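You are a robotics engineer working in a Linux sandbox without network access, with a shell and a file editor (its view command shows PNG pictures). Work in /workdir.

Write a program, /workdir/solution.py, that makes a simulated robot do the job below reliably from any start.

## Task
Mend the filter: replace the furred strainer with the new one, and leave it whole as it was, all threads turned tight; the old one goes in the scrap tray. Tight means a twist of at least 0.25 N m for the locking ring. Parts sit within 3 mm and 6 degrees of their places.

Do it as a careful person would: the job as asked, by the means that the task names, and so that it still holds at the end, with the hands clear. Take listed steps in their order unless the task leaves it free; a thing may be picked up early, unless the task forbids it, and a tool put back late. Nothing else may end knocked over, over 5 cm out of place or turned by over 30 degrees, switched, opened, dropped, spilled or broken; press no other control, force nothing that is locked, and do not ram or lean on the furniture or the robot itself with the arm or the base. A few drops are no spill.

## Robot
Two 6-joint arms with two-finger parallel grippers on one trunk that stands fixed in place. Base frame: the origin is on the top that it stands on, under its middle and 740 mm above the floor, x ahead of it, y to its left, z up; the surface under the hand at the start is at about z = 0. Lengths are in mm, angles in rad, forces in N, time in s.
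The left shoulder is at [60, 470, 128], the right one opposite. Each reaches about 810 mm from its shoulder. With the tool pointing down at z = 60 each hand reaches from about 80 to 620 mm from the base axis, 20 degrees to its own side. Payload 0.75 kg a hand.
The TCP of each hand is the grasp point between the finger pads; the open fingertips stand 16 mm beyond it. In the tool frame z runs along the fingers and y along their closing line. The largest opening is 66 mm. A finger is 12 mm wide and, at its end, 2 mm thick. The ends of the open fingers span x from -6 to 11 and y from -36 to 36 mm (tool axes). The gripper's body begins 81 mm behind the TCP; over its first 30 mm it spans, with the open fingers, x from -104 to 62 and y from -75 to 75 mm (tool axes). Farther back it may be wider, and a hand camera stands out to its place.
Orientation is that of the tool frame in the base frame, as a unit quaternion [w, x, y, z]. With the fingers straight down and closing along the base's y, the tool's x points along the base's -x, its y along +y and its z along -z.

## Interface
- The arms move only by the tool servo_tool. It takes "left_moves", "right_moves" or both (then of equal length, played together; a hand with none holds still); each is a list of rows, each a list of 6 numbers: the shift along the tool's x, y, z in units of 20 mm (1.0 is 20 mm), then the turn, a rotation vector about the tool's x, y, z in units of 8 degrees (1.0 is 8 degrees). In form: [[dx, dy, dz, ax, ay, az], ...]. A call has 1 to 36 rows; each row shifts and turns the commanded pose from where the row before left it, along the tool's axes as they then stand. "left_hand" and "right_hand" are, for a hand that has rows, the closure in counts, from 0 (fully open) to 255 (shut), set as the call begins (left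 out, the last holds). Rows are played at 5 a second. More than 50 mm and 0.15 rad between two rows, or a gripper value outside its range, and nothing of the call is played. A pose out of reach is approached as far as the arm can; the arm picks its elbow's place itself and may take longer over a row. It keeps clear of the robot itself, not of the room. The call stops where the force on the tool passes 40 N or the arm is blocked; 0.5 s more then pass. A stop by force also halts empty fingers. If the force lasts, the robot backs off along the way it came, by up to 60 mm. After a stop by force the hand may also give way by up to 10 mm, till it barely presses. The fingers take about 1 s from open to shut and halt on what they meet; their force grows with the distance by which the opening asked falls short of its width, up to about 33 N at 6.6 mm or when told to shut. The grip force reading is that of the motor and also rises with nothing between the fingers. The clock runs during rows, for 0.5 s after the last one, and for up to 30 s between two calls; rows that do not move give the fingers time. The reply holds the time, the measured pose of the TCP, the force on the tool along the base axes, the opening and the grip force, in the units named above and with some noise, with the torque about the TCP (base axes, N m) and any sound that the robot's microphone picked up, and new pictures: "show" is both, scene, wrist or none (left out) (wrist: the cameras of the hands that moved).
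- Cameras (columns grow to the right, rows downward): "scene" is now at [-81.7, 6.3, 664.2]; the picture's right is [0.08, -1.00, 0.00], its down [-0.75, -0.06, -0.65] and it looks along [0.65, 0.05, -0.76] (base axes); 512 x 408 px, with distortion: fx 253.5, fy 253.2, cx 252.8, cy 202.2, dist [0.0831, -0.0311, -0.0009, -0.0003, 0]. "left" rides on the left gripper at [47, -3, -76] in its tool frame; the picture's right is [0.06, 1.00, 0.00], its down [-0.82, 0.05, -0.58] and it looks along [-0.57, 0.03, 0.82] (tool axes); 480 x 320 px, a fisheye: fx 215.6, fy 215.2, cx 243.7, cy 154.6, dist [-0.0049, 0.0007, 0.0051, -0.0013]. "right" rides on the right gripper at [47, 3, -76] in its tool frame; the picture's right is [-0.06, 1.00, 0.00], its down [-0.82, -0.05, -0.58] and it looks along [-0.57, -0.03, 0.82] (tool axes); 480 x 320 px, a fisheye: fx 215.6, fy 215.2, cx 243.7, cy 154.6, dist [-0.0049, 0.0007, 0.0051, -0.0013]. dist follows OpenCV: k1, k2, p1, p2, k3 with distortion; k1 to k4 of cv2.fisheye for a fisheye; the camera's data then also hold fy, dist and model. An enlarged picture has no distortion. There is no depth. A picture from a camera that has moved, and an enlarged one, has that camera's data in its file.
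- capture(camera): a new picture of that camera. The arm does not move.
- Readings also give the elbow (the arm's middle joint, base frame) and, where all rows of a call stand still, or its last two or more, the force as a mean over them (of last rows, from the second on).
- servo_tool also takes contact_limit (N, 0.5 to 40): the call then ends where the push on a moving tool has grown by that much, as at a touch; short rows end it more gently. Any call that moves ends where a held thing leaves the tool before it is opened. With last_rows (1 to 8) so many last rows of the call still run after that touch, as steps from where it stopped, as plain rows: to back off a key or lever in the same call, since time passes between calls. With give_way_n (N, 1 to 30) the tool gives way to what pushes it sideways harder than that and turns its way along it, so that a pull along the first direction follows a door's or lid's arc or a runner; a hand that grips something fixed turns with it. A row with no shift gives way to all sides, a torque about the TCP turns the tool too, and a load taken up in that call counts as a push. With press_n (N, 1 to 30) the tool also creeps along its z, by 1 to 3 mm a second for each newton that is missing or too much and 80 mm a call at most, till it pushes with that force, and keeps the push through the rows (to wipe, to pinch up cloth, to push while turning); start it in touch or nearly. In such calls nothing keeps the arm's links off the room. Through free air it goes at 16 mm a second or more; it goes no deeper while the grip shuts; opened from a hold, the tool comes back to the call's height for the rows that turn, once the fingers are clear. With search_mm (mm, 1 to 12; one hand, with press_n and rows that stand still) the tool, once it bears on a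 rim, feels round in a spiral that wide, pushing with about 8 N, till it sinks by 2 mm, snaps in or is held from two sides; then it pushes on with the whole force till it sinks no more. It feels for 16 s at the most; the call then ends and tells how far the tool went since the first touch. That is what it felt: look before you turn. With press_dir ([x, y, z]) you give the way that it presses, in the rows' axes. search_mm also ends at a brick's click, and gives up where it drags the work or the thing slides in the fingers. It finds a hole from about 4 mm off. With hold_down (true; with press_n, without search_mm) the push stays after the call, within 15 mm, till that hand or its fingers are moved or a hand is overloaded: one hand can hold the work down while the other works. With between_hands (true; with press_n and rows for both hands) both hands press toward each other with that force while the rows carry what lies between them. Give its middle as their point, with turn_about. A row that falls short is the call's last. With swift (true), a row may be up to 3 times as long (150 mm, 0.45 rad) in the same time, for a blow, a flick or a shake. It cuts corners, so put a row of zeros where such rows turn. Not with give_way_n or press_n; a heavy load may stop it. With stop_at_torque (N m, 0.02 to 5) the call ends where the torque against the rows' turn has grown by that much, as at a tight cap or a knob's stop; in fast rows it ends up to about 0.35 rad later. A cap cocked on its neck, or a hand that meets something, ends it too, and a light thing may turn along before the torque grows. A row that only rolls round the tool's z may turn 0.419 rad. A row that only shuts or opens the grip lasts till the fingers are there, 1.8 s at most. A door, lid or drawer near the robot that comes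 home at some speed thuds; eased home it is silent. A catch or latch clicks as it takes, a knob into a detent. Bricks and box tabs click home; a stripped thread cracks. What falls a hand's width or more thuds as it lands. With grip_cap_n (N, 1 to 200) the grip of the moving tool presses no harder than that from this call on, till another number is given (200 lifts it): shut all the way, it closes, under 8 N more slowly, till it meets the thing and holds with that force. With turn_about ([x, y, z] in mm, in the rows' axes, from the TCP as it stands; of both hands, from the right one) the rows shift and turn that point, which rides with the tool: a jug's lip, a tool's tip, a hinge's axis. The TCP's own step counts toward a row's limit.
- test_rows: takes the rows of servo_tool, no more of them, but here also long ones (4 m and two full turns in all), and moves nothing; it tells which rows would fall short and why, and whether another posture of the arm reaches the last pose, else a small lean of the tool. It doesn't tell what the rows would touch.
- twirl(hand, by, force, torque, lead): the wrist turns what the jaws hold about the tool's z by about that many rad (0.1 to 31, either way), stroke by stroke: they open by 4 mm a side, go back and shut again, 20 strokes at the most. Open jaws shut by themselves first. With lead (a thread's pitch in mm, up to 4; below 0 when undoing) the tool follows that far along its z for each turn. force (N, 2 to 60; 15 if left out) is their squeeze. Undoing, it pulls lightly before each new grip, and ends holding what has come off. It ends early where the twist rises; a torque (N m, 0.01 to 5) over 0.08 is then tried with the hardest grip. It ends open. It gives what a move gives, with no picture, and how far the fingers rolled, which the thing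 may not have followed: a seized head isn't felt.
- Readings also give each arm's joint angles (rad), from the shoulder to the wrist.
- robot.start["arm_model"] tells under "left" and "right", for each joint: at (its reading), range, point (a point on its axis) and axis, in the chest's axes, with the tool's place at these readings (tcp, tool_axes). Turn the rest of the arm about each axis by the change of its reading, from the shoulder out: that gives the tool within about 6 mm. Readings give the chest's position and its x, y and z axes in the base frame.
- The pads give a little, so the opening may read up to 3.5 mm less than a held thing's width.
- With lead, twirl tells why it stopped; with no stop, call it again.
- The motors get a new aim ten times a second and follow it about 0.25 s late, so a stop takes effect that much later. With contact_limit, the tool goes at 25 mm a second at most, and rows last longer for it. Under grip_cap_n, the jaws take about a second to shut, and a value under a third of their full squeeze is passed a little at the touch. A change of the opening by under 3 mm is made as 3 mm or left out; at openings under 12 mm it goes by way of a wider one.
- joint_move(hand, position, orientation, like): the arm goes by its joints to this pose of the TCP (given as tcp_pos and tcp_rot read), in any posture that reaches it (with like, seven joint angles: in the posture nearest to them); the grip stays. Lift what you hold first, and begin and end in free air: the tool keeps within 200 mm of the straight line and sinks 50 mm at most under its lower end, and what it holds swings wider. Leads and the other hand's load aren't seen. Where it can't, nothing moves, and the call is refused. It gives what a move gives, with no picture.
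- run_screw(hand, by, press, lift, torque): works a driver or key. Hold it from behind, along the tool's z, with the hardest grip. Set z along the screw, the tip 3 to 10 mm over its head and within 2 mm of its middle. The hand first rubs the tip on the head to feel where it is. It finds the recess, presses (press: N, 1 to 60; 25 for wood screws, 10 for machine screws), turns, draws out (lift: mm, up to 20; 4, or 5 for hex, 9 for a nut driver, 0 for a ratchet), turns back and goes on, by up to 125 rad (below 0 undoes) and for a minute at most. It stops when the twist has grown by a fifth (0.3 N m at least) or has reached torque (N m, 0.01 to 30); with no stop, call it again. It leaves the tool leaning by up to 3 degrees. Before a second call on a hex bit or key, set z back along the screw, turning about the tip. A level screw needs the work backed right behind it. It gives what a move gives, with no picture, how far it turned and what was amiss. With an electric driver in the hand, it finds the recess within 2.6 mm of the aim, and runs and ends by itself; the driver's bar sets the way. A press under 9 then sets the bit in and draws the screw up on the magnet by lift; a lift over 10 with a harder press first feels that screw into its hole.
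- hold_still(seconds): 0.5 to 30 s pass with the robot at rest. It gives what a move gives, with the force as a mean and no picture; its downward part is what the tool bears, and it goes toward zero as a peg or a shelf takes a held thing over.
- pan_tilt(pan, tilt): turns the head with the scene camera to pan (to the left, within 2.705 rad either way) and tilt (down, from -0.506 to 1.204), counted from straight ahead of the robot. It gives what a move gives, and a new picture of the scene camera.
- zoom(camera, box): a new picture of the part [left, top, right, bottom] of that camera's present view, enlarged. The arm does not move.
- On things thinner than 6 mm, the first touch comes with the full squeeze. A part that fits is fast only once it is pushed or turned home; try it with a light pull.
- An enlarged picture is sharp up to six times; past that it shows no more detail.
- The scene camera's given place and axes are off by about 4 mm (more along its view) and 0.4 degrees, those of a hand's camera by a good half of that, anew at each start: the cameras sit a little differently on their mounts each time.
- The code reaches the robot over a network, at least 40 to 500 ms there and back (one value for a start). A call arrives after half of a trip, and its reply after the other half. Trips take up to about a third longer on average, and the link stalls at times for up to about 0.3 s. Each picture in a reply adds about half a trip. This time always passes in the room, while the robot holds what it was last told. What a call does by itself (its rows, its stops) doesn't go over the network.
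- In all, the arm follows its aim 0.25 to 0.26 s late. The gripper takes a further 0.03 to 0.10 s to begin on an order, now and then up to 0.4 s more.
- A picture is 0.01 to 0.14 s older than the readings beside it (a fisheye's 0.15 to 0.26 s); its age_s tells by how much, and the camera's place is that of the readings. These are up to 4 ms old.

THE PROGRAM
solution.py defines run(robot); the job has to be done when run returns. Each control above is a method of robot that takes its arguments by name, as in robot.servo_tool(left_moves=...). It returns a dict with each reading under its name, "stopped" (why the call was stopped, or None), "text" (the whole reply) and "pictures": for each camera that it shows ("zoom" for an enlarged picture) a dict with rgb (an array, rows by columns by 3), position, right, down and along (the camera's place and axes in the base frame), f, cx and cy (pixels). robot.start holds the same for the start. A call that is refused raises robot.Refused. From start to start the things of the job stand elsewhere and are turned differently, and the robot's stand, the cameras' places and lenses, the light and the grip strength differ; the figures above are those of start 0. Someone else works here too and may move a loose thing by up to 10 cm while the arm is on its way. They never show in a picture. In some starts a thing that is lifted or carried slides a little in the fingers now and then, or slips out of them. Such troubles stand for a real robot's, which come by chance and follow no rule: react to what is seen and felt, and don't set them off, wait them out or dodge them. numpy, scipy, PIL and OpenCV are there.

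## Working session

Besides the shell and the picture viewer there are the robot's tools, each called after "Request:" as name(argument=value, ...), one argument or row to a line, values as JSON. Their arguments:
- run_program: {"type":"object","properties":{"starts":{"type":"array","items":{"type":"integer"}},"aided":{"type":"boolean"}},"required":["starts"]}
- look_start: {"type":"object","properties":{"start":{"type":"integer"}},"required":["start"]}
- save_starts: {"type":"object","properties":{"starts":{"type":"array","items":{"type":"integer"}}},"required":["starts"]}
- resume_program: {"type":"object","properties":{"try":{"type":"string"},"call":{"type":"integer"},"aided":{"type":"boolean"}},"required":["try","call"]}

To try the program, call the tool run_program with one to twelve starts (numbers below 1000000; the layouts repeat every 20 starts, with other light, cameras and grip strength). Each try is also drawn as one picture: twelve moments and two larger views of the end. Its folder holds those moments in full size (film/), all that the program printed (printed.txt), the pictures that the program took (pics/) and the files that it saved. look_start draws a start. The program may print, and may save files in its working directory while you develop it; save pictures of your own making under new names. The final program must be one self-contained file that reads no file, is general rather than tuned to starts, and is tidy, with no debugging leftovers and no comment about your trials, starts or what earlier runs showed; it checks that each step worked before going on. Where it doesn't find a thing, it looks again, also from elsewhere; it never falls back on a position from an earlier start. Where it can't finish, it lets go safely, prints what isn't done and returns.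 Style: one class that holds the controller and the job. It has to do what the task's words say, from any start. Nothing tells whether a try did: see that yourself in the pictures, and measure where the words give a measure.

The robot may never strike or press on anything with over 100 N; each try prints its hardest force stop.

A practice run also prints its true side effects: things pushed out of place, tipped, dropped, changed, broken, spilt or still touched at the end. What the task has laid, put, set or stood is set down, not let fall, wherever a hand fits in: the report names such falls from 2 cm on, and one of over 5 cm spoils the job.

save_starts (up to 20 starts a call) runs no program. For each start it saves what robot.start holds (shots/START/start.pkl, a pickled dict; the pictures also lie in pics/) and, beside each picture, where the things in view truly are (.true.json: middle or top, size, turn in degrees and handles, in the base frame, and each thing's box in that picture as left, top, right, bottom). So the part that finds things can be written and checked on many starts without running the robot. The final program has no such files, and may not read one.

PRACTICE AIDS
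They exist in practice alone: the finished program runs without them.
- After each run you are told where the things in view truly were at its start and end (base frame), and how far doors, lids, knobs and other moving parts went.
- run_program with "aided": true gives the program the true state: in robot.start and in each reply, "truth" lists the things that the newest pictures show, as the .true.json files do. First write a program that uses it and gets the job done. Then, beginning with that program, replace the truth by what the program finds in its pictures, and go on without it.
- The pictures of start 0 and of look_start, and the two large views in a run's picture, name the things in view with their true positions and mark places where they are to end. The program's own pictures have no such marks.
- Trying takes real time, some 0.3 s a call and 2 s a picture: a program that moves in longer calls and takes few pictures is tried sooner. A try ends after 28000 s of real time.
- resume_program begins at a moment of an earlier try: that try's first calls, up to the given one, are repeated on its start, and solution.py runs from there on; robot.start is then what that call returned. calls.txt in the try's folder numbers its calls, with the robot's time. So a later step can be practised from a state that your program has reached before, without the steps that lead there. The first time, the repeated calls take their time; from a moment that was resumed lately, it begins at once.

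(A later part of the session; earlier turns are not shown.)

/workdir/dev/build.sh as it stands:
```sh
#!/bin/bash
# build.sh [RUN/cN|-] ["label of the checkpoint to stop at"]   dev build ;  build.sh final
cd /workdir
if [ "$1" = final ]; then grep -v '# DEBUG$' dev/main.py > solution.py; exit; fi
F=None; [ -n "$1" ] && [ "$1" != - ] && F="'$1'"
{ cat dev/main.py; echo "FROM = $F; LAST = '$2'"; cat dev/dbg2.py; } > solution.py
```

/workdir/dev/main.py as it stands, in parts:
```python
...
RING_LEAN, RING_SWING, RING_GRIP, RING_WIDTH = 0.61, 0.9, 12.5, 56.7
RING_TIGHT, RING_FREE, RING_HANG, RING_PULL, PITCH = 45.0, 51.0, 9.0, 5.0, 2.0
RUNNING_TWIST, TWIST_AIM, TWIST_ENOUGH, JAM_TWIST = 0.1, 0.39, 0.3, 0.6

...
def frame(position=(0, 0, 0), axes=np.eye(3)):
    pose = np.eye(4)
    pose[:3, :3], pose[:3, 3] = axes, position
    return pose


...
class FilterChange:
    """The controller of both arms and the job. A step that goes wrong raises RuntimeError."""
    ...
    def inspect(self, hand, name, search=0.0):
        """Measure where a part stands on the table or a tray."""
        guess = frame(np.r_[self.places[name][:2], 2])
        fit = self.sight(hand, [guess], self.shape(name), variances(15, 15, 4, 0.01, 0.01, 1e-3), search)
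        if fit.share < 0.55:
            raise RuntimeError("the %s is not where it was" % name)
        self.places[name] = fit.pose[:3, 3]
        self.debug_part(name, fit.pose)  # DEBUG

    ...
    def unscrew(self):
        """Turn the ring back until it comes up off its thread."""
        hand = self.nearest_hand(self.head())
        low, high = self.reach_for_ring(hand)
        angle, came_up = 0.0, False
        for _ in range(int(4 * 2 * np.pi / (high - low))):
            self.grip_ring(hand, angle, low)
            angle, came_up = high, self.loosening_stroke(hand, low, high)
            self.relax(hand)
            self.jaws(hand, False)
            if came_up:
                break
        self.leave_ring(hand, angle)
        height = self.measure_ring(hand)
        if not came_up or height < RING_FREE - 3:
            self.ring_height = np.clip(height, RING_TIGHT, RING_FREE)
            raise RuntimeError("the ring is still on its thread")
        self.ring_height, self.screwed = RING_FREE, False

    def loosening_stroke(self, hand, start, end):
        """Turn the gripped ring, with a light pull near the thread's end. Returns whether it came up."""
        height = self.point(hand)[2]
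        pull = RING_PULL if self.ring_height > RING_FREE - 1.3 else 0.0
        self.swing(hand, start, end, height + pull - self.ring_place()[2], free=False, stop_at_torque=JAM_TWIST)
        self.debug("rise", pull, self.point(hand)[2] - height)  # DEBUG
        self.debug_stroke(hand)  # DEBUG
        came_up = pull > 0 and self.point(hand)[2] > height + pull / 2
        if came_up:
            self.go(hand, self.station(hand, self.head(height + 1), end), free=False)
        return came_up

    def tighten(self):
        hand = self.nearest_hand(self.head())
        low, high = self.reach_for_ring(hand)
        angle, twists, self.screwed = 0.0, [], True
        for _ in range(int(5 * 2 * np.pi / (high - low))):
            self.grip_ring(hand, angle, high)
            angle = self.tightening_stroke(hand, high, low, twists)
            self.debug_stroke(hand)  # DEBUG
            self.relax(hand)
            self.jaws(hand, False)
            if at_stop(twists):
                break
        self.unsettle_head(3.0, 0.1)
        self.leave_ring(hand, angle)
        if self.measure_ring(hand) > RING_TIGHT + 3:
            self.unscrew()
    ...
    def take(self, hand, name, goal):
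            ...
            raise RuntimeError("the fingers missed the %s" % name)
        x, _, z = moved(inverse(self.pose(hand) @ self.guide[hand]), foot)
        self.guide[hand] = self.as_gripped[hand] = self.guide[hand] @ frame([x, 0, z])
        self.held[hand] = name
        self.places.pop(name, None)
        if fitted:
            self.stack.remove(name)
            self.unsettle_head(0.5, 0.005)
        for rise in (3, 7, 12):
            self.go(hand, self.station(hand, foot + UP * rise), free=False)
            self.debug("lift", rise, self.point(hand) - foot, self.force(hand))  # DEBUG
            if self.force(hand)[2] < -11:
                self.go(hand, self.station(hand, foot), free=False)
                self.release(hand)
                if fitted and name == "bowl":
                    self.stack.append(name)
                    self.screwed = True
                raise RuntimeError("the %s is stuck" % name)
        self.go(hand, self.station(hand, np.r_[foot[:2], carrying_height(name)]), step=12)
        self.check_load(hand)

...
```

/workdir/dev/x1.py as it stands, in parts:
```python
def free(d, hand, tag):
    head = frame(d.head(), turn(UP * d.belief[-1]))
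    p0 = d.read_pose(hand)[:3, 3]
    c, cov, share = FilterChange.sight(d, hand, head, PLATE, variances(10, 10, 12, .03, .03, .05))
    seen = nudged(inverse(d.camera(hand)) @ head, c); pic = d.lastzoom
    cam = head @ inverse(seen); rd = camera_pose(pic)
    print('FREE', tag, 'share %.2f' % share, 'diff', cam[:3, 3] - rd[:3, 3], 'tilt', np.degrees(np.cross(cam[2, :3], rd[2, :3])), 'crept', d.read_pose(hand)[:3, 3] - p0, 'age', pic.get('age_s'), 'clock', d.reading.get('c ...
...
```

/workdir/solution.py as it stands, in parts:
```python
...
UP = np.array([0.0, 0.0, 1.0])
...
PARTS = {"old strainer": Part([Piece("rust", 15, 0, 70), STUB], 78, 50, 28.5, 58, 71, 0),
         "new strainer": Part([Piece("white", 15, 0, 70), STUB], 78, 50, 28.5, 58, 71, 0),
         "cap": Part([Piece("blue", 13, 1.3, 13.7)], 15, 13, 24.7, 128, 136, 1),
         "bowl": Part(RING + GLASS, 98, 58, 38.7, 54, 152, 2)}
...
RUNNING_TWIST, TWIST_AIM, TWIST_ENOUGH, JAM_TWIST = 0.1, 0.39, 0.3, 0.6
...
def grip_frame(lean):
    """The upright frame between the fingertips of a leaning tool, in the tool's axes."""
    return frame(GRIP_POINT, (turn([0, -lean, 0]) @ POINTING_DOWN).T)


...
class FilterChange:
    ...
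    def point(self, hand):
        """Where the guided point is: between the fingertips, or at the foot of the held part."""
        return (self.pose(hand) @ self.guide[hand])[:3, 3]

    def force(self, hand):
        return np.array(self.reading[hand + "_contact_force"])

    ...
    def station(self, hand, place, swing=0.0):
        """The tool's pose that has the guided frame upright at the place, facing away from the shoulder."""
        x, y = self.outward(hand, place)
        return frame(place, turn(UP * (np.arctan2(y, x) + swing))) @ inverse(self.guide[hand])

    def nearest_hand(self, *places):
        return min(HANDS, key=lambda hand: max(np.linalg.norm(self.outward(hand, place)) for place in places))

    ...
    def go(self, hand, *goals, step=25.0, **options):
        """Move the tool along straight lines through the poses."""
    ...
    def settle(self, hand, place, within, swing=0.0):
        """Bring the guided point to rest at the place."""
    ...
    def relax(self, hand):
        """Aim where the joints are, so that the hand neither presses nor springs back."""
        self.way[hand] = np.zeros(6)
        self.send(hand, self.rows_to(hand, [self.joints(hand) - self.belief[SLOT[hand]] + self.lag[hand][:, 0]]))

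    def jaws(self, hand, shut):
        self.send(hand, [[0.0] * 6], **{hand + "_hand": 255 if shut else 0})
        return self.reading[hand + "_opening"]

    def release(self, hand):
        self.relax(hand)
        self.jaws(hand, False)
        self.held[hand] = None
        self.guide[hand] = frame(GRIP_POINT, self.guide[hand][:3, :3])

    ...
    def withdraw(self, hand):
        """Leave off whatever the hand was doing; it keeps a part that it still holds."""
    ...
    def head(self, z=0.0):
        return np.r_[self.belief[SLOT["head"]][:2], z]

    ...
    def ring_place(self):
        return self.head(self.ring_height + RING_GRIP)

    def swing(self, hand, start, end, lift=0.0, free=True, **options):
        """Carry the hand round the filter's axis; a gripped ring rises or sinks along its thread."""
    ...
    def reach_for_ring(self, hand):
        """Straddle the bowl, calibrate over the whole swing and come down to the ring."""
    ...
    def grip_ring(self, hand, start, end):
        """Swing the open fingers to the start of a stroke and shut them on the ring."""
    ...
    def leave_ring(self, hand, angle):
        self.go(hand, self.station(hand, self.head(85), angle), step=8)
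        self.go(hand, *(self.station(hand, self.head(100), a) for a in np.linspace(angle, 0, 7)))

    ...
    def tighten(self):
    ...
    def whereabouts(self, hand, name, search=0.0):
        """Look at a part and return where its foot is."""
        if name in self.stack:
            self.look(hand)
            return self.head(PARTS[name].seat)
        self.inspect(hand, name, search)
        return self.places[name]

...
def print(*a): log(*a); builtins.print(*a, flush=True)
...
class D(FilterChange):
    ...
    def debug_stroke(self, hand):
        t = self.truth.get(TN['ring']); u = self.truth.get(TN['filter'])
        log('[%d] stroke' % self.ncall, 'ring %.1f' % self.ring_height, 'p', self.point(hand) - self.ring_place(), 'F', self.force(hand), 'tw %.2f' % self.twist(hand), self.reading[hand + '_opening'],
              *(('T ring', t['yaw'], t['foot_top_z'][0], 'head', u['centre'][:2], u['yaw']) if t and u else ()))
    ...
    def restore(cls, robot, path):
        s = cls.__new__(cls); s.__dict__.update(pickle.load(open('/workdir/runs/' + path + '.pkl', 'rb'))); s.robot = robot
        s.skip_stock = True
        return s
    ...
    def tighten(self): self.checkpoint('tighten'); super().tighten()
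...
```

```bash
cd /workdir
cat > dev/x38.py <<'EOF'

def ring(d):
    t = d.truth['locking ring']; u = d.truth['inlet filter head']
    return '%s/%s/%s' % (t['foot_top_z'][0], t['yaw'], u['foot_top_z'][0])
def try_bowl(d, hand, rises):
    name = 'bowl'; part = PARTS[name]; foot = d.head(part.seat)
    d.guide[hand] = grip_frame(0.35)
    d.go(hand, d.station(hand, foot + UP * (part.grip + 8)), step=12)
    foot = d.whereabouts(hand, name)
    d.settle(hand, foot + UP * part.grip, 1.0)
    d.jaws(hand, True); out = []
    z0 = d.point(hand)[2]; p = d.point(hand)
    for rise in rises:
        d.go(hand, d.station(hand, p + UP * rise), free=False)
        out.append('%.0f:%.0fN %s' % (d.point(hand)[2] - z0, d.force(hand)[2], ring(d)))
        if d.force(hand)[2] < -24: break
    d.go(hand, d.station(hand, p + UP * 4), free=False, step=4)
    d.go(hand, d.station(hand, p), free=False)
    d.release(hand)
    d.go(hand, d.station(hand, d.head(170)), step=12)
    return out
def run(robot):
    d = D.restore(robot, '036_start6/c2'); d.reading = robot.start; hand = d.active
    for t in robot.start['truth']: d.truth[t['name']] = t
    for mode in (1, None, 3, -1) * 5:
        try:
            low, high = d.reach_for_ring(hand)
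            d.grip_ring(hand, 0.0, low)
            height = d.point(hand)[2]; a = ring(d)
            d.swing(hand, low, high, height + 5 - d.ring_place()[2], free=False, stop_at_torque=JAM_TWIST)
            rise = d.point(hand)[2] - height; b = ring(d)
            if mode is not None: d.go(hand, d.station(hand, d.head(height + mode), high), free=False)
            c = ring(d) + ' %.1fN' % d.force(hand)[2]
            d.relax(hand); e = ring(d); d.jaws(hand, False); f = ring(d)
            d.leave_ring(hand, high); g = ring(d)
            print(mode, 'rise %.1f' % rise, a, b, c, e, f, g, '|', *try_bowl(d, hand, (3, 7, 12, 16)))
        except RuntimeError as e:
            print(mode, 'trouble', e); d.withdraw(hand)
    d.tighten()
    print('weight', *try_bowl(d, hand, (2, 4, 6, 8, 10, 12, 14)))
EOF
dev/build.sh - && cat dev/x38.py >> solution.py
```

```text
(no output)
```

Request:
resume_program(
  try="036_start6",
  call=115,
  aided=true,
)

```text
start 6: the program crashed; ended at 1234 s after 628 calls; force stops 1, the hardest at 40 N; side effects: none; picture: runs/038_start6/film.png
truly, at the start (base frame, mm): inlet filter head middle [272.0, -14.0, 36.0], turned -104.0 degrees; new strainer middle [252.0, 274.0, 43.0], turned -99.0 degrees; centring cap middle [272.0, -14.0, 136.0], turned -104.0 degrees; filter bowl middle [272.0, -14.0, 103.0], turned -104.0 degrees; locking ring middle [272.0, -14.0, 54.0], turned -104.0 degrees; furred strainer middle [272.0, -14.0, 97.0], turned -104.0 degrees; scrap top [337.0, -236.0, 4.0], turned -90.0 degrees; scrap tray middle [337.0, -236.0, 13.0], turned -90.0 degrees; cartridge tray middle [320.0, 319.0, 7.0], turned -99.0 degrees; filter leaflet middle [610.0, 48.0, 133.0], turned -90.0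 degrees
truly, at the end (base frame, mm): inlet filter head middle [267.0, -63.0, 36.0], turned 28.0 degrees; new strainer middle [252.0, 274.0, 43.0], turned -99.0 degrees; centring cap middle [267.0, -63.0, 136.0], turned 86.0 degrees; filter bowl middle [267.0, -64.0, 103.0], turned 95.0 degrees; locking ring middle [267.0, -63.0, 61.0], turned -23.0 degrees; furred strainer middle [267.0, -63.0, 97.0], turned 93.0 degrees; scrap top [337.0, -236.0, 4.0], turned -90.0 degrees; scrap tray middle [337.0, -236.0, 13.0], turned -90.0 degrees; cartridge tray middle [320.0, 319.0, 7.0], turned -99.0 degrees; filter leaflet middle [610.0, 48.0, 133.0], turned -90.0 degrees
0.0 0.9N 55.0/-87.0/0.0 51.0/-89.0/0.0 51.0/-89.0/0.0 | 2:-3N 51.0/-89.0/0.0 6:-5N 51.0/-89.0/0.0 11:-3N 55.0/-89.0/0.0 15:-4N 59.0/-89.0/0.0
[589] STOPPED servo_tool stopped in row 3 (right hand): the torque grew by the amount asked; the commanded pose is now the measured one
[589] TEXT servo_tool ['stopped in row 3 (right hand): the torque grew by the amount asked; the commanded pose is now the measured one']
-1 trouble stopped in row 3 (right hand): the torque grew by the amount asked; the commanded pose is now the measured one
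1 rise 3.9 51.0/-85.0/0.0 55.0/18.0/0.0 52.0/15.0/0.0 0.7N 51.0/15.0/0.0 51.0/15.0/0.0 51.0/15.0/0.0 | 3:-3N 51.0/15.0/0.0 6:-8N 51.0/15.0/0.0 11:-3N 56.0/15.0/0.0 15:-4N 59.0/15.0/0.0
None rise 6.1 51.0/36.0/0.0 57.0/140.0/0.0 57.0/140.0/0.0 0.9N 58.0/140.0/0.0 51.0/141.0/0.0 51.0/141.0/0.0 | 2:0N 51.0/141.0/0.0 6:-13N 51.0/141.0/0.0 13:-2N 58.0/141.0/0.0 19:-2N 64.0/141.0/0.0
3 rise 4.0 51.0/150.0/0.0 55.0/-107.0/0.0 54.0/-107.0/0.0 1.8N 54.0/-107.0/0.0 51.0/-105.0/0.0 51.0/-105.0/0.0 | 4:-1N 51.0/-105.0/0.0 6:-5N 51.0/-105.0/0.0 11:-4N 56.0/-105.0/0.0 15:-3N 60.0/-105.0/0.0
[732] STOPPED servo_tool stopped in row 1 (right hand): the force on the tool passed its limit at 40 N (the readings are from after the stop); the commanded pose is now the measured one
[732] TEXT servo_tool ['stopped in row 1 (right hand): the force on the tool passed its limit at 40 N (the readings are from after the stop); the commanded pose is now the 
-1 trouble the filter is not where it was
Traceback (most recent call last):
  File "solution.py", line 1210, in run
    d.tighten()
    ~~~~~~~~~^^
  File "solution.py", line 1162, in tighten
    def tighten(self): self.checkpoint('tighten'); super().tighten()
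                                                   ~~~~~~~~~~~~~~~^^
  File "solution.py", line 861, in tighten
    low, high = self.reach_for_ring(hand)
                ~~~~~~~~~~~~~~~~~~~^^^^^^
  File "solution.py", line 791, in reach_for_ring
    self.view_head(hand, 50, 170)
    ~~~~~~~~~~~~~~^^^^^^^^^^^^^^^
  File "solution.py", line 685, in view_head
    self.look(hand)
    ~~~~~~~~~^^^^^^
  File "solution.py", line 679, in look
    raise RuntimeError("the filter is not where it was")
RuntimeError: the filter is not where it was
```

```bash
cd /workdir && cat runs/038_start6/printed.txt | cut -c1-260 | head -50
```

```text
[133] STOPPED servo_tool stopped in row 4 (right hand): the torque grew by the amount asked; the commanded pose is now the measured one
[133] TEXT servo_tool ['stopped in row 4 (right hand): the torque grew by the amount asked; the commanded pose is now the measured one']
1 trouble stopped in row 4 (right hand): the torque grew by the amount asked; the commanded pose is now the measured one
None rise 4.7 51.0/-16.0/0.0 55.0/87.0/0.0 55.0/87.0/0.0 -0.5N 55.0/87.0/0.0 51.0/87.0/0.0 51.0/87.0/0.0 | 4:-4N 51.0/88.0/0.0 6:-2N 51.0/88.0/0.0 12:-4N 56.0/88.0/0.0 16:-3N 61.0/88.0/0.0
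3 rise 4.2 52.0/95.0/0.0 56.0/-162.0/0.0 55.0/-162.0/0.0 0.1N 54.0/-162.0/0.0 51.0/-162.0/0.0 51.0/-162.0/0.0 | 2:-2N 51.0/-162.0/0.0 5:-3N 51.0/-162.0/0.0 9:-4N 54.0/-162.0/0.0 15:-3N 59.0/-162.0/0.0
[223] STOPPED servo_tool stopped in row 8 (right hand): the torque grew by the amount asked; the commanded pose is now the measured one
[223] TEXT servo_tool ['stopped in row 8 (right hand): the torque grew by the amount asked; the commanded pose is now the measured one']
-1 trouble stopped in row 8 (right hand): the torque grew by the amount asked; the commanded pose is now the measured one
1 rise 5.6 51.0/-142.0/0.0 57.0/-39.0/0.0 51.0/-40.0/0.0 6.3N 51.0/-40.0/0.0 51.0/-40.0/0.0 51.0/-40.0/0.0 | 1:-3N 51.0/-40.0/0.0 4:-3N 51.0/-40.0/0.0 5:-8N 51.0/-40.0/0.0 14:-4N 59.0/-40.0/0.0
[283] STOPPED servo_tool stopped in row 3 (right hand): the torque grew by the amount asked; the commanded pose is now the measured one
[283] TEXT servo_tool ['stopped in row 3 (right hand): the torque grew by the amount asked; the commanded pose is now the measured one']
None trouble stopped in row 3 (right hand): the torque grew by the amount asked; the commanded pose is now the measured one
[302] STOPPED servo_tool stopped in row 5 (right hand): the torque grew by the amount asked; the commanded pose is now the measured one
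[302] TEXT servo_tool ['stopped in row 5 (right hand): the torque grew by the amount asked; the commanded pose is now the measured one']
3 trouble stopped in row 5 (right hand): the torque grew by the amount asked; the commanded pose is now the measured one
-1 rise 3.0 51.0/-35.0/0.0 54.0/67.0/0.0 51.0/59.0/0.0 2.3N 51.0/58.0/0.0 51.0/58.0/0.0 51.0/58.0/0.0 | 2:-1N 51.0/58.0/0.0 6:-6N 51.0/58.0/0.0 6:-13N 51.0/58.0/0.0 10:-3N 55.0/58.0/0.0
1 rise 3.1 51.0/62.0/0.0 55.0/165.0/0.0 51.0/167.0/0.0 -0.7N 51.0/167.0/0.0 51.0/167.0/0.0 51.0/167.0/0.0 | 2:-3N 51.0/167.0/0.0 5:-3N 51.0/167.0/0.0 11:-3N 56.0/167.0/0.0 15:-2N 60.0/167.0/0.0
[402] STOPPED servo_tool stopped in row 7 (right hand): the torque grew by the amount asked; the commanded pose is now the measured one
[402] TEXT servo_tool ['stopped in row 7 (right hand): the torque grew by the amount asked; the commanded pose is now the measured one']
None trouble stopped in row 7 (right hand): the torque grew by the amount asked; the commanded pose is now the measured one
3 rise 4.6 51.0/-173.0/0.0 55.0/-70.0/0.0 54.0/-70.0/0.0 0.4N 54.0/-70.0/0.0 51.0/-67.0/0.0 51.0/-67.0/0.0 | 4:-2N 51.0/-67.0/0.0 6:-4N 51.0/-67.0/0.0 14:-3N 59.0/-67.0/0.0 18:-4N 63.0/-67.0/0.0
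-1 rise 4.0 51.0/-38.0/0.0 55.0/65.0/0.0 50.0/66.0/0.0 3.2N 51.0/66.0/0.0 51.0/66.0/0.0 51.0/66.0/0.0 | 2:-2N 51.0/66.0/0.0 6:-7N 51.0/66.0/0.0 10:-2N 55.0/66.0/0.0 13:-3N 58.0/66.0/0.0
1 rise 2.8 51.0/67.0/0.0 54.0/171.0/0.0 51.0/172.0/0.0 2.9N 51.0/172.0/0.0 51.0/172.0/0.0 51.0/172.0/0.0 | 3:-4N 51.0/172.0/0.0 6:-8N 51.0/172.0/0.0 15:-4N 59.0/172.0/0.0 18:-3N 62.0/172.0/0.0
[533] STOPPED servo_tool stopped in row 3 (right hand): the torque grew by the amount asked; the commanded pose is now the measured one
[533] TEXT servo_tool ['stopped in row 3 (right hand): the torque grew by the amount asked; the commanded pose is now the measured one']
None trouble stopped in row 3 (right hand): the torque grew by the amount asked; the commanded pose is now the measured one
3 rise 5.6 51.0/170.0/0.0 57.0/-88.0/0.0 56.0/-87.0/0.0 0.9N 55.0/-87.0/0.0 51.0/-89.0/0.0 51.0/-89.0/0.0 | 2:-3N 51.0/-89.0/0.0 6:-5N 51.0/-89.0/0.0 11:-3N 55.0/-89.0/0.0 15:-4N 59.0/-89.0/0.0
[589] STOPPED servo_tool stopped in row 3 (right hand): the torque grew by the amount asked; the commanded pose is now the measured one
[589] TEXT servo_tool ['stopped in row 3 (right hand): the torque grew by the amount asked; the commanded pose is now the measured one']
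-1 trouble stopped in row 3 (right hand): the torque grew by the amount asked; the commanded pose is now the measured one
1 rise 3.9 51.0/-85.0/0.0 55.0/18.0/0.0 52.0/15.0/0.0 0.7N 51.0/15.0/0.0 51.0/15.0/0.0 51.0/15.0/0.0 | 3:-3N 51.0/15.0/0.0 6:-8N 51.0/15.0/0.0 11:-3N 56.0/15.0/0.0 15:-4N 59.0/15.0/0.0
None rise 6.1 51.0/36.0/0.0 57.0/140.0/0.0 57.0/140.0/0.0 0.9N 58.0/140.0/0.0 51.0/141.0/0.0 51.0/141.0/0.0 | 2:0N 51.0/141.0/0.0 6:-13N 51.0/141.0/0.0 13:-2N 58.0/141.0/0.0 19:-2N 64.0/141.0/0.0
3 rise 4.0 51.0/150.0/0.0 55.0/-107.0/0.0 54.0/-107.0/0.0 1.8N 54.0/-107.0/0.0 51.0/-105.0/0.0 51.0/-105.0/0.0 | 4:-1N 51.0/-105.0/0.0 6:-5N 51.0/-105.0/0.0 11:-4N 56.0/-105.0/0.0 15:-3N 60.0/-105.0/0.0
[732] STOPPED servo_tool stopped in row 1 (right hand): the force on the tool passed its limit at 40 N (the readings are from after the stop); the commanded pose is now the measured one
[732] TEXT servo_tool ['stopped in row 1 (right hand): the force on the tool passed its limit at 40 N (the readings are from after the stop); the commanded pose is now the 
-1 trouble the filter is not where it was
Traceback (most recent call last):
  File "solution.py", line 1210, in run
    d.tighten()
    ~~~~~~~~~^^
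  File "solution.py", line 1162, in tighten
    def tighten(self): self.checkpoint('tighten'); super().tighten()
                                                   ~~~~~~~~~~~~~~~^^
  File "solution.py", line 861, in tighten
    low, high = self.reach_for_ring(hand)
                ~~~~~~~~~~~~~~~~~~~^^^^^^
```

View /workdir/runs/038_start6/film.png

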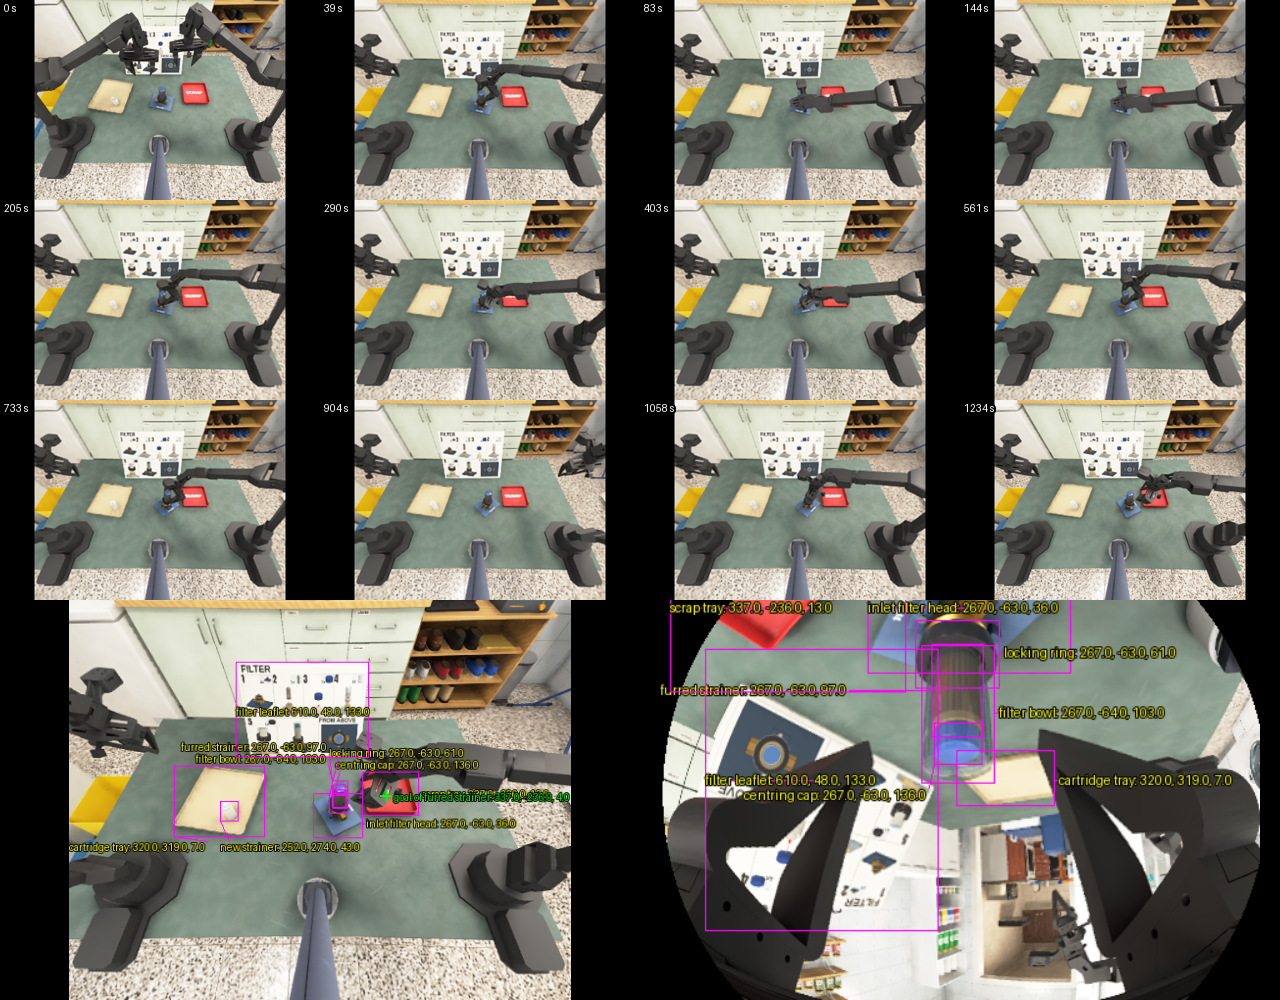

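```bash
cd /workdir
grep -n "STOPPED\|      head" runs/038_start6/log.txt | awk '/STOPPED/{print prev; print substr($0,1,90); getline; print; next}{prev=$0}' | cut -c1-150; sed -n '/^\[72[0-9]\]/,$p' runs/038_start6/log.txt | head -40 | cut -c1-220; sed -n 722,736p runs/038_start6/calls.txt | cut -c1-200
```

```text
16:      head [268.09 -21.98] yaw 75.1 err [-0.91 -0.98] -0.9 off [ -3.74   3.18  -2.05 -15.76  30.98 -45.58]
18:[133] STOPPED servo_tool stopped in row 4 (right hand): the torque grew by the amount a
25:      head [268.62 -25.77] yaw 82.2 err [-1.38 -0.77] -0.8 off [ -4.06   4.    -1.   -11.01  26.18 -42.47]
82:      head [267.9  -26.54] yaw 82.6 err [-2.1  -1.54] -0.4 off [ -2.39   1.46  -0.87 -13.79  30.4  -46.34]
84:[223] STOPPED servo_tool stopped in row 8 (right hand): the torque grew by the amount a
91:      head [272.41 -33.95] yaw 103.4 err [-1.59 -0.95] -0.6 off [ -2.89   0.35  -2.22 -13.53  30.07 -45.64]
126:      head [272.41 -33.31] yaw 103.3 err [-2.59 -0.31] -0.7 off [ -1.8    2.52  -2.65 -15.16  29.36 -45.39]
128:[283] STOPPED servo_tool stopped in row 3 (right hand): the torque grew by the amount 
133:      head [272.35 -33.77] yaw 104.1 err [-0.65  1.23] -2.9 off [ -2.16   2.15  -2.99 -12.68  29.3  -44.02]
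146:      head [272.17 -34.69] yaw 105.8 err [-0.83  0.31] -1.2 off [ -5.52   5.38  -7.11 -11.66  29.81 -38.46]
148:[302] STOPPED servo_tool stopped in row 5 (right hand): the torque grew by the amount 
155:      head [273.09 -38.86] yaw 114.5 err [ 0.09 -0.86] -1.5 off [ -5.67   6.11  -6.71 -13.96  31.84 -39.62]
212:      head [270.78 -41.9 ] yaw 114.0 err [-1.22  0.1 ] 0.0 off [ -2.61   6.29  -7.44 -15.55  31.62 -46.48]
214:[402] STOPPED servo_tool stopped in row 7 (right hand): the torque grew by the amount 
221:      head [271.29 -48.15] yaw 126.0 err [-1.71  0.85] -1.0 off [ -3.06   7.64  -5.82 -12.33  25.97 -44.06]
300:      head [271.78 -49.89] yaw 126.2 err [-1.22 -0.89] -0.8 off [ -3.4    6.38  -6.82 -15.72  33.41 -44.29]
302:[533] STOPPED servo_tool stopped in row 3 (right hand): the torque grew by the amount 
309:      head [271.06 -55.34] yaw 131.1 err [ 0.06 -1.34] -0.9 off [ -3.5    6.31  -7.24 -17.14  34.2  -45.04]
344:      head [270.02 -54.48] yaw 131.2 err [-0.98  0.52] -0.8 off [ -2.34   7.39  -8.96 -15.45  35.47 -44.76]
346:[589] STOPPED servo_tool stopped in row 3 (right hand): the torque grew by the amount 
353:      head [270.42 -58.19] yaw 136.2 err [-0.58  0.81] -0.8 off [ -2.51   7.71  -8.22 -14.63  31.59 -44.1 ]
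434:      head [268.52 -63.06] yaw 144.1 err [-3.48 -0.06] 0.1 off [  0.1    5.49  -6.09 -15.13  32.72 -43.03]
436:[732] STOPPED servo_tool stopped in row 1 (right hand): the force on the tool passed i
436:[732] STOPPED servo_tool stopped in row 1 (right hand): the force on the tool passed its limit at 40 N (the readings are from after the stop); the
[720] sight right blue [-0.69 -1.2   0.79 -0.12  0.09 -0.  ] [0.08 0.15 0.19 0.11 0.08 0.12] 1.0 n 1 dbg/720_141.jpg
[720]   surprise 1.84 
      head [268.54 -62.79] yaw 144.1 err [-3.46  0.21] 0.1 off [  0.4    5.45  -5.63 -12.35  32.6  -43.29]
[723] settle 3 [-0.53  0.73  1.04] 
[726] sight right blue [ 0.36  0.83 -0.35  0.07 -0.13 -0.1 ] [0.11 0.11 0.21 0.11 0.12 0.13] 0.99 n 1 dbg/726_142.jpg
[726]   surprise 1.51 
      head [268.52 -63.06] yaw 144.1 err [-3.48 -0.06] 0.1 off [  0.1    5.49  -6.09 -15.13  32.72 -43.03]
[727] settle 1 [ 0.1   0.33 -0.22] 
[732] STOPPED servo_tool stopped in row 1 (right hand): the force on the tool passed its limit at 40 N (the readings are from after the stop); the commanded pose is now the measured one
[732] TEXT servo_tool ['stopped in row 1 (right hand): the force on the tool passed its limit at 40 N (the readings are from after the stop); the commanded pose is now the 
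[736] sight right blue [ 2.75  1.77 -0.42  0.15 -0.07  0.06] [0.23 0.29 0.75 0.17 0.16 0.59] 0.37 n 1 dbg/736_143.jpg
[736]   surprise 4.19 
[737] sight right blue [ 3.34  2.73  1.76 -0.33  0.07 -7.03] [0.36 0.39 1.03 0.34 0.33 0.47] 0.36 n 2 dbg/737_144.jpg
[737]   surprise 0.97 
-1 trouble the filter is not where it was
CHECKPOINT c3 call 740 clock 1229.3 real 2201 ===== tighten
[742] sight right blue [ 3.37  0.84 -0.29 -0.01  0.16 -7.58] [0.33 0.46 0.67 0.28 0.33 0.38] 0.48 n 1 dbg/742_145.jpg
[742]   surprise 0.47 
[743] sight right blue [ 3.15  2.44  0.41 -0.09 -0.16 -8.22] [0.47 0.61 0.92 0.39 0.44 0.54] 0.42 n 2 dbg/743_146.jpg
[743]   surprise 0.35 
722 1194.7 s servo_tool
723 1195.6 s servo_tool
724 1196.9 s servo_tool
725 1200.2 s servo_tool
726 1200.5 s zoom
727 1201.5 s servo_tool
728 1203.1 s servo_tool
729 1213.1 s servo_tool
730 1214.0 s servo_tool
731 1214.9 s servo_tool
732 1215.8 s servo_tool
733 1217.1 s servo_tool
734 1220.6 s servo_tool
735 1222.1 s servo_tool
736 1222.3 s zoom
```

```bash
cd /workdir && for r in runs/03[456]_start*; do echo -n "$r: "; grep " rise 5" $r/log.txt | awk '{printf "%s ", $4}'; echo -n " | "; grep " lift " $r/log.txt | head -3 | sed 's/.*\] *lift//' | tr -s ' ' | awk '{printf "%s ", $0}' ; echo; done | cut -c1-220
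```

```text
runs/034_start1: -0.59 6.01  |  3 [-0.53 -0.08 1.62] [ 0.4 0.4 -3. ]   7 [-0.7 0.05 5.82] [ 0. -0.5 -2.3]   12 [-0.42 0.24 12.95] [ 0.4 0. -2.7]  
runs/034_start35: -1.14 -0.99 3.83  |  3 [-0.17 0.39 0.95] [-1.5 3.1 -0.2]   7 [-0.18 -0.16 5.76] [ 1. 0.3 -3.8]   12 [-0.69 0.36 9.87] [ 0. 0.4 -3.2]  
runs/034_start39: 0.41 4.15  |  3 [-0.39 -0.48 2.95] [ 2.6 -5.2 -0.8]   7 [-1.01 0.39 5.56] [ 0.6 -1.1 -8.1]   12 [-1.08 0.07 10.69] [ 0.1 0.8 -2.6]  
runs/034_start44: -0.23 5.95  |  3 [-0.35 0.68 0.79] [ 2.9 -4. 0. ]   7 [0.23 0.01 5.95] [-1.2 0.6 -2.7]   12 [ 2.04 -0.74 11.24] [-0.9 0.5 -3.9]  
runs/034_start48: 0.8 0.94 7.21  |  3 [-0.04 -0.67 0.54] [-0.5 -2.4 0. ]   7 [ 0. -0.45 4.17] [ 1.5 1.7 -3.8]   12 [-0.96 -1.32 7.16] [ 1.2 1.1 -2.9]  
runs/034_start7: -0.07 5.8  |  3 [-0.22 0.52 2.48] [1.7 4.4 0.1]   7 [-0.13 0.44 5.48] [ 0. -0.6 -3.5]   12 [-0.94 -0.61 9.3 ] [-0.2 -0.9 -3.1]  
runs/035_start50: 1.53 5.35  |  3 [-0.18 -0.21 1.83] [2.1 4.8 0. ]   7 [-0.32 -1.47 4.75] [ 0.6 0.6 -3.4]   12 [-0.28 -2.38 8.48] [-0.1 0.4 -2.5]  
runs/035_start51: 1.16 3.15  |  3 [-0.15 -0.34 2.18] [ 3.3 -5.3 -0.3]   7 [-0.25 -0.06 5.58] [ 1.7 -2.7 -7.6]   12 [ 0.16 0.5 11.19] [ 0.6 -0.1 -2.6]  
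runs/035_start52: 0.11 6.67  |  3 [0.66 0.39 3.03] [-2.5 -4.6 -1.6]   7 [0.84 0.45 5.43] [-0.2 -1.5 -8.8]   12 [ 1.21 2.39 10.87] [ 0. -0.3 -4.1]  
runs/035_start53: 1.45 4.18  |  3 [ 0.21 -0.05 0.68] [ 1.8 -4.3 -0.3]   7 [ 0.3 -0.77 5.23] [-0.9 0.9 -3.1]   12 [ 0.33 -0.43 10.75] [-0.6 -0.6 -2.6]  
runs/035_start54: 1.5 7.73  |  3 [-0.76 0.58 1.39] [ 3. 3.8 -0.5]   7 [-0.52 0.2 5.59] [ 0.4 -0.7 -3.7]   12 [-1.52 0.06 7.52] [-0.7 -0.9 -3.1]  
runs/035_start55: -0.76 -1.45 3.78  |  3 [0.19 0.31 1.65] [ 1.5 -5.6 0. ]   7 [-0.2 0.14 5.48] [ 0.1 -0.1 -5.4]   12 [ 0.78 -0.71 11.9 ] [ 0.2 0.1 -3.5]  
runs/035_start56: 2.08 4.56  |  3 [-0.16 0.52 1.46] [ 1.8 -4.2 0.1]   7 [ 0.84 -0.34 6.28] [ 0.1 0.1 -4.6]   12 [ 1.16 -0.85 12.2 ] [ 0.8 -0.5 -2.1]  
runs/035_start57: 0.51 3.82  |  3 [0.09 0.09 0.77] [ 1. -4.7 -0.2]   7 [-0.95 -0.62 6.04] [-0.4 0. -3. ]   12 [-0.59 -0.54 10.33] [-0.3 0.8 -4.2]  
runs/035_start58: -0.68 5.83  |  3 [ 0.5 -0.37 3.23] [ 3.9 -4.9 0.1]   7 [-0.04 -0.26 5.63] [-0.3 0.1 -6.7]   12 [ 0.73 -1.65 14.33] [ 0.1 -0.1 -3.3]  
runs/035_start59: 0.18 3.46 3.03  |  3 [0.87 0.23 0.79] [ 3.2 -4.5 -0.2]   7 [0.06 0.82 2.6 ] [ 3.1 -3.6 -2.9]   12 [-1.2 1.42 5.71] [ 1.4 -0.6 -12.1]  
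runs/035_start60: 0.67 5.73  |  3 [-0.92 0.32 3.03] [-3.4 -4.9 -2.9]   7 [-1.08 0.26 5.21] [-0.9 -0.9 -4.3]   12 [-0.47 0.51 10.4 ] [-0.4 0.3 -3. ]  
runs/035_start61: 0.95 5.25  |  3 [-0.45 0.01 2.77] [4.6 5.7 0. ]   7 [-0.48 -0.52 5.76] [ 0.2 -0.5 -7.9]   12 [ 0.37 0.72 10.73] [ 0.2 0.8 -3.1]  
runs/036_start13: 0.52 3.16  |  3 [0.94 0.41 1.47] [ 2.6 -3.2 -0.5]   7 [-0.94 0.93 5.51] [ 0.3 0.9 -2.3]   12 [ 0.24 0.86 10.08] [-0.1 -0.6 -4.5]  
runs/036_start17: 0.56 1.07 3.41  |  3 [ 0.18 -0.56 4.15] [-0.8 0.6 -3.8]   7 [-0.66 -0.38 5.69] [ 0.1 -0.9 -7.1]   12 [ 0.66 -1.28 12.49] [-0.6 0.3 -3.1]  
runs/036_start2: 0.78 4.97  |  3 [-0.09 -1.02 2.29] [-3.1 5. -1.3]   7 [0.16 0.16 6.59] [-0.3 0.8 -2.6]   12 [ 1.24 -0.01 11.58] [ 0.5 -1.8 -2.7]  
runs/036_start3: -0.74 3.15  |  3 [ 0.26 -0.41 0.37] [ 3.5 -4.5 -0.3]   7 [-1.04 0.96 2.1 ] [ 3.3 -6.6 -2.4]   12 [-1.98 -1.76 12.13] [-1.4 3. -4.4]  
runs/036_start6: -0.17 7.18  |  3 [0.34 0.38 4.12] [-1.2 -2.1 -3.3]   7 [0.35 0.62 5.94] [ -0.3 0.1 -11.4]  
runs/036_start9: -0.53 2.62  |  3 [ 0.32 -0.56 3.34] [-0.9 0.7 -3.1]   7 [ 0.39 -0.46 6.43] [ 0.6 0.7 -3.5]   12 [ 0.31 -1.23 12.37] [ 0.1 -0.7 -3.6]  
```

```bash
cd /workdir && cat > dev/x39.py <<'EOF'

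def ring(d):
    t = d.truth['locking ring']; u = d.truth['inlet filter head']
    return 'ring %s/%s head z %s tilt %s xy %s' % (t['foot_top_z'][0], t['yaw'], u['foot_top_z'][0], u['tilt'], u['centre'][:2])
def run(robot):
    d = D.restore(robot, '036_start6/c1'); d.reading = robot.start
    for t in robot.start.get('truth', []): d.truth[t['name']] = t
    hand = d.nearest_hand(d.head())
    low, high = d.reach_for_ring(hand)
    for a in (0.0, low, high):
        d.grip_ring(hand, 0.0, a) if a else (d.settle(hand, d.ring_place(), 1.2), d.jaws(hand, True))
        z0 = d.point(hand)[2]
        for z in (3, 6, 9, 12, 15, 18, 21, 24):
            d.go(hand, d.station(hand, d.head(z0 + z), a), free=False)
            print(a, z, 'rise %.1f' % (d.point(hand)[2] - z0), d.force(hand), ring(d))
            if d.point(hand)[2] - z0 > 7: break
        d.go(hand, d.station(hand, d.head(z0 + 6), a), free=False, step=3)
        d.go(hand, d.station(hand, d.head(z0), a), free=False, step=3)
        d.relax(hand); d.jaws(hand, False)
        if a: d.swing(hand, a, 0.0)
EOF
dev/build.sh - && cat dev/x39.py >> solution.py
```

```text
(no output)
```

Request:
resume_program(
  try="036_start6",
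  call=13,
  aided=true,
)

```text
start 6: the program ran to its end; ended at 105 s after 69 calls; force stops 0; side effects: none; picture: runs/039_start6/film.png
truly, at the start (base frame, mm): inlet filter head middle [272.0, -14.0, 36.0], turned -104.0 degrees; new strainer middle [252.0, 274.0, 43.0], turned -99.0 degrees; centring cap middle [272.0, -14.0, 136.0], turned -104.0 degrees; filter bowl middle [272.0, -14.0, 103.0], turned -104.0 degrees; locking ring middle [272.0, -14.0, 54.0], turned -104.0 degrees; furred strainer middle [272.0, -14.0, 97.0], turned -104.0 degrees; scrap top [337.0, -236.0, 4.0], turned -90.0 degrees; scrap tray middle [337.0, -236.0, 13.0], turned -90.0 degrees; cartridge tray middle [320.0, 319.0, 7.0], turned -99.0 degrees; filter leaflet middle [610.0, 48.0, 133.0], turned -90.0 degrees
truly, at the end (base frame, mm): inlet filter head middle [265.0, -34.0, 36.0], turned -104.0 degrees; new strainer middle [252.0, 274.0, 43.0], turned -99.0 degrees; centring cap middle [266.0, -34.0, 136.0], turned -104.0 degrees; filter bowl middle [265.0, -34.0, 103.0], turned -104.0 degrees; locking ring middle [265.0, -34.0, 54.0], turned -105.0 degrees; furred strainer middle [265.0, -34.0, 97.0], turned -104.0 degrees; scrap top [337.0, -236.0, 4.0], turned -90.0 degrees; scrap tray middle [337.0, -236.0, 13.0], turned -90.0 degrees; cartridge tray middle [320.0, 319.0, 7.0], turned -99.0 degrees; filter leaflet middle [610.0, 48.0, 133.0], turned -90.0 degrees
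0.0 3 rise 0.0 [-0.4  1.8 -5.7] ring 45.0/-104.0 head z 0.0 tilt 0 xy [271.0, -15.0]
0.0 6 rise -0.1 [ 2.1  2.8 -5.6] ring 45.0/-104.0 head z 0.0 tilt 0 xy [271.0, -16.0]
0.0 9 rise -0.1 [-0.7  3.6 -7.7] ring 45.0/-103.0 head z 0.0 tilt 0 xy [270.0, -16.0]
0.0 12 rise -0.0 [ 1.4  3.1 -4.5] ring 45.0/-104.0 head z 0.0 tilt 0 xy [270.0, -17.0]
0.0 15 rise 0.1 [ 0.8  5.2 -7.4] ring 45.0/-104.0 head z 0.0 tilt 0 xy [270.0, -17.0]
0.0 18 rise 0.2 [ 0.5  6.7 -9.2] ring 45.0/-103.0 head z 0.0 tilt 0 xy [270.0, -18.0]
0.0 21 rise 0.2 [  1.4   5.5 -10. ] ring 45.0/-103.0 head z 0.0 tilt 0 xy [269.0, -20.0]
0.0 24 rise 0.2 [  0.9   4.7 -12. ] ring 45.0/-103.0 head z 0.0 tilt 0 xy [269.0, -21.0]
-0.9 3 rise 0.1 [ 2.6  3.5 -8.4] ring 45.0/-103.0 head z 0.0 tilt 0 xy [269.0, -20.0]
-0.9 6 rise 0.4 [ 2.8  2.1 -9.5] ring 45.0/-104.0 head z 0.0 tilt 0 xy [268.0, -21.0]
-0.9 9 rise 0.4 [  1.9   2.4 -11.5] ring 45.0/-104.0 head z 0.0 tilt 0 xy [267.0, -22.0]
-0.9 12 rise 0.5 [  2.4   3.9 -12.4] ring 45.0/-104.0 head z 0.0 tilt 0 xy [267.0, -23.0]
-0.9 15 rise 0.7 [  0.9   4.  -13.9] ring 45.0/-104.0 head z 0.0 tilt 0 xy [267.0, -23.0]
-0.9 18 rise 0.8 [  0.2   3.3 -13.6] ring 45.0/-104.0 head z 0.0 tilt 0 xy [266.0, -24.0]
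-0.9 21 rise 1.1 [ -0.6   3.8 -14.9] ring 45.0/-104.0 head z 0.0 tilt 0 xy [266.0, -26.0]
-0.9 24 rise 1.8 [  0.    2.7 -16.2] ring 45.0/-105.0 head z 0.0 tilt 0 xy [266.0, -27.0]
0.9 3 rise 0.1 [-0.8  3.7 -7.8] ring 45.0/-105.0 head z 0.0 tilt 0 xy [266.0, -28.0]
0.9 6 rise 0.3 [ -1.3   2.7 -10.8] ring 45.0/-105.0 head z 0.0 tilt 0 xy [266.0, -28.0]
0.9 9 rise 0.3 [ -1.2   0.8 -11.4] ring 45.0/-105.0 head z 0.0 tilt 0 xy [266.0, -29.0]
0.9 12 rise 0.5 [  0.4   2.  -12.7] ring 45.0/-105.0 head z 0.0 tilt 0 xy [266.0, -31.0]
0.9 15 rise 0.5 [  0.1   4.2 -13.1] ring 45.0/-105.0 head z 0.0 tilt 0 xy [266.0, -31.0]
0.9 18 rise 0.8 [  0.6   1.7 -14.7] ring 45.0/-105.0 head z 0.0 tilt 0 xy [265.0, -32.0]
0.9 21 rise 0.8 [ -0.4   1.2 -15.2] ring 45.0/-105.0 head z 0.0 tilt 0 xy [265.0, -33.0]
0.9 24 rise 1.0 [  0.    1.8 -16.2] ring 45.0/-105.0 head z 0.0 tilt 0 xy [265.0, -34.0]
```

```bash
cd /workdir
python3 - <<'EOF'
import re
p='dev/main.py'; s=open(p).read()
old=s[s.index('    def loosening_stroke'):s.index('    def tighten(self):')]
new='''    def loosening_stroke(self, hand, start, end):
        """Turn the gripped ring back. Returns the swing reached and whether the ring is free.

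        A free ring jams if it is turned on while it rests on the thread, so the last strokes pull it clear.
        """
        height = self.point(hand)[2]
        lift = height - self.ring_place()[2]
        if self.ring_height < RING_FREE - 1.3:
            self.swing(hand, start, end, lift, free=False, stop_at_torque=0.6)
            self.debug_stroke(hand)  # DEBUG
            return end, False
        if self.comes_up(hand, start, height):
            return start, True
        self.swing(hand, start, end, lift + RING_PULL / 2, free=False, stop_at_torque=0.3)
        self.debug_stroke(hand)  # DEBUG
        return end, self.comes_up(hand, end, height)

    def comes_up(self, hand, angle, height):
        """Whether the gripped ring follows a light pull; if so, it is put down again."""
        self.go(hand, self.station(hand, self.head(height + RING_PULL), angle), free=False)
        self.debug("rise", self.point(hand)[2] - height, self.force(hand))  # DEBUG
        if self.point(hand)[2] < height + 0.4 * RING_PULL:
            return False
        self.go(hand, self.station(hand, self.head(height + 2), angle), free=False)
        return True

'''
s=s.replace(old,new)
s=s.replace('''            angle, came_up = high, self.loosening_stroke(hand, low, high)
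''','''            angle, came_up = self.loosening_stroke(hand, low, high)
''')
s=s.replace('RING_TIGHT, RING_FREE, RING_HANG, RING_PULL, PITCH = 45.0, 51.0, 9.0, 5.0, 2.0','RING_TIGHT, RING_FREE, RING_HANG, RING_PULL, PITCH = 45.0, 51.0, 9.0, 12.0, 2.0')
s=s.replace('RUNNING_TWIST, TWIST_AIM, TWIST_ENOUGH, JAM_TWIST = 0.1, 0.39, 0.3, 0.6','RUNNING_TWIST, TWIST_AIM, TWIST_ENOUGH = 0.1, 0.39, 0.3')
s=s.replace('for rise in (3, 7, 12):','for rise in (4, 10, 16, 23):')
s=s.replace('''            if self.force(hand)[2] < -11:
''','''            if self.point(hand)[2] < foot[2] + rise - 13:
''')
s=s.replace('guess = frame(np.r_[self.places[name][:2], 2])','guess = frame(self.places[name])')
open(p,'w').write(s)
EOF
cat > dev/x40.py <<'EOF'

def ring(d):
    t = d.truth['locking ring']; u = d.truth['inlet filter head']
    return '%s/%s/h%s' % (t['foot_top_z'][0], t['yaw'], u['yaw'])
def try_bowl(d, hand, rises):
    name = 'bowl'; part = PARTS[name]; foot = d.head(part.seat)
    d.guide[hand] = grip_frame(0.35)
    d.go(hand, d.station(hand, foot + UP * (part.grip + 8)), step=12)
    foot = d.whereabouts(hand, name)
    d.settle(hand, foot + UP * part.grip, 1.0)
    d.jaws(hand, True); out = []
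    z0 = d.point(hand)[2]; p = d.point(hand)
    for rise in rises:
        d.go(hand, d.station(hand, p + UP * rise), free=False)
        out.append('%.0f:%.0fN' % (d.point(hand)[2] - z0, d.force(hand)[2]))
    d.go(hand, d.station(hand, p + UP * 4), free=False, step=4)
    d.go(hand, d.station(hand, p), free=False)
    d.release(hand)
    d.go(hand, d.station(hand, d.head(170)), step=12)
    return out
def run(robot):
    d = D.restore(robot, '036_start6/c2'); d.reading = robot.start; hand = d.active
    for t in robot.start['truth']: d.truth[t['name']] = t
    said = []
    dbg = d.debug
    def debug(*a, **k):
        if a[0] == 'rise': said.append('%.1f/%.0fN' % (a[1], a[2][2]))
        dbg(*a, **k)
    d.debug = debug
    for n in range(14):
        try:
            said.clear(); a = ring(d)
            FilterChange.unscrew(d)
            print(n, a, said, ring(d), '|', *try_bowl(d, hand, (4, 10, 16, 23)))
        except RuntimeError as e:
            print(n, 'trouble', said, ring(d), str(e)[:60]); d.withdraw(hand)
EOF
dev/build.sh - && cat dev/x40.py >> solution.py
```

```text
(no output)
```

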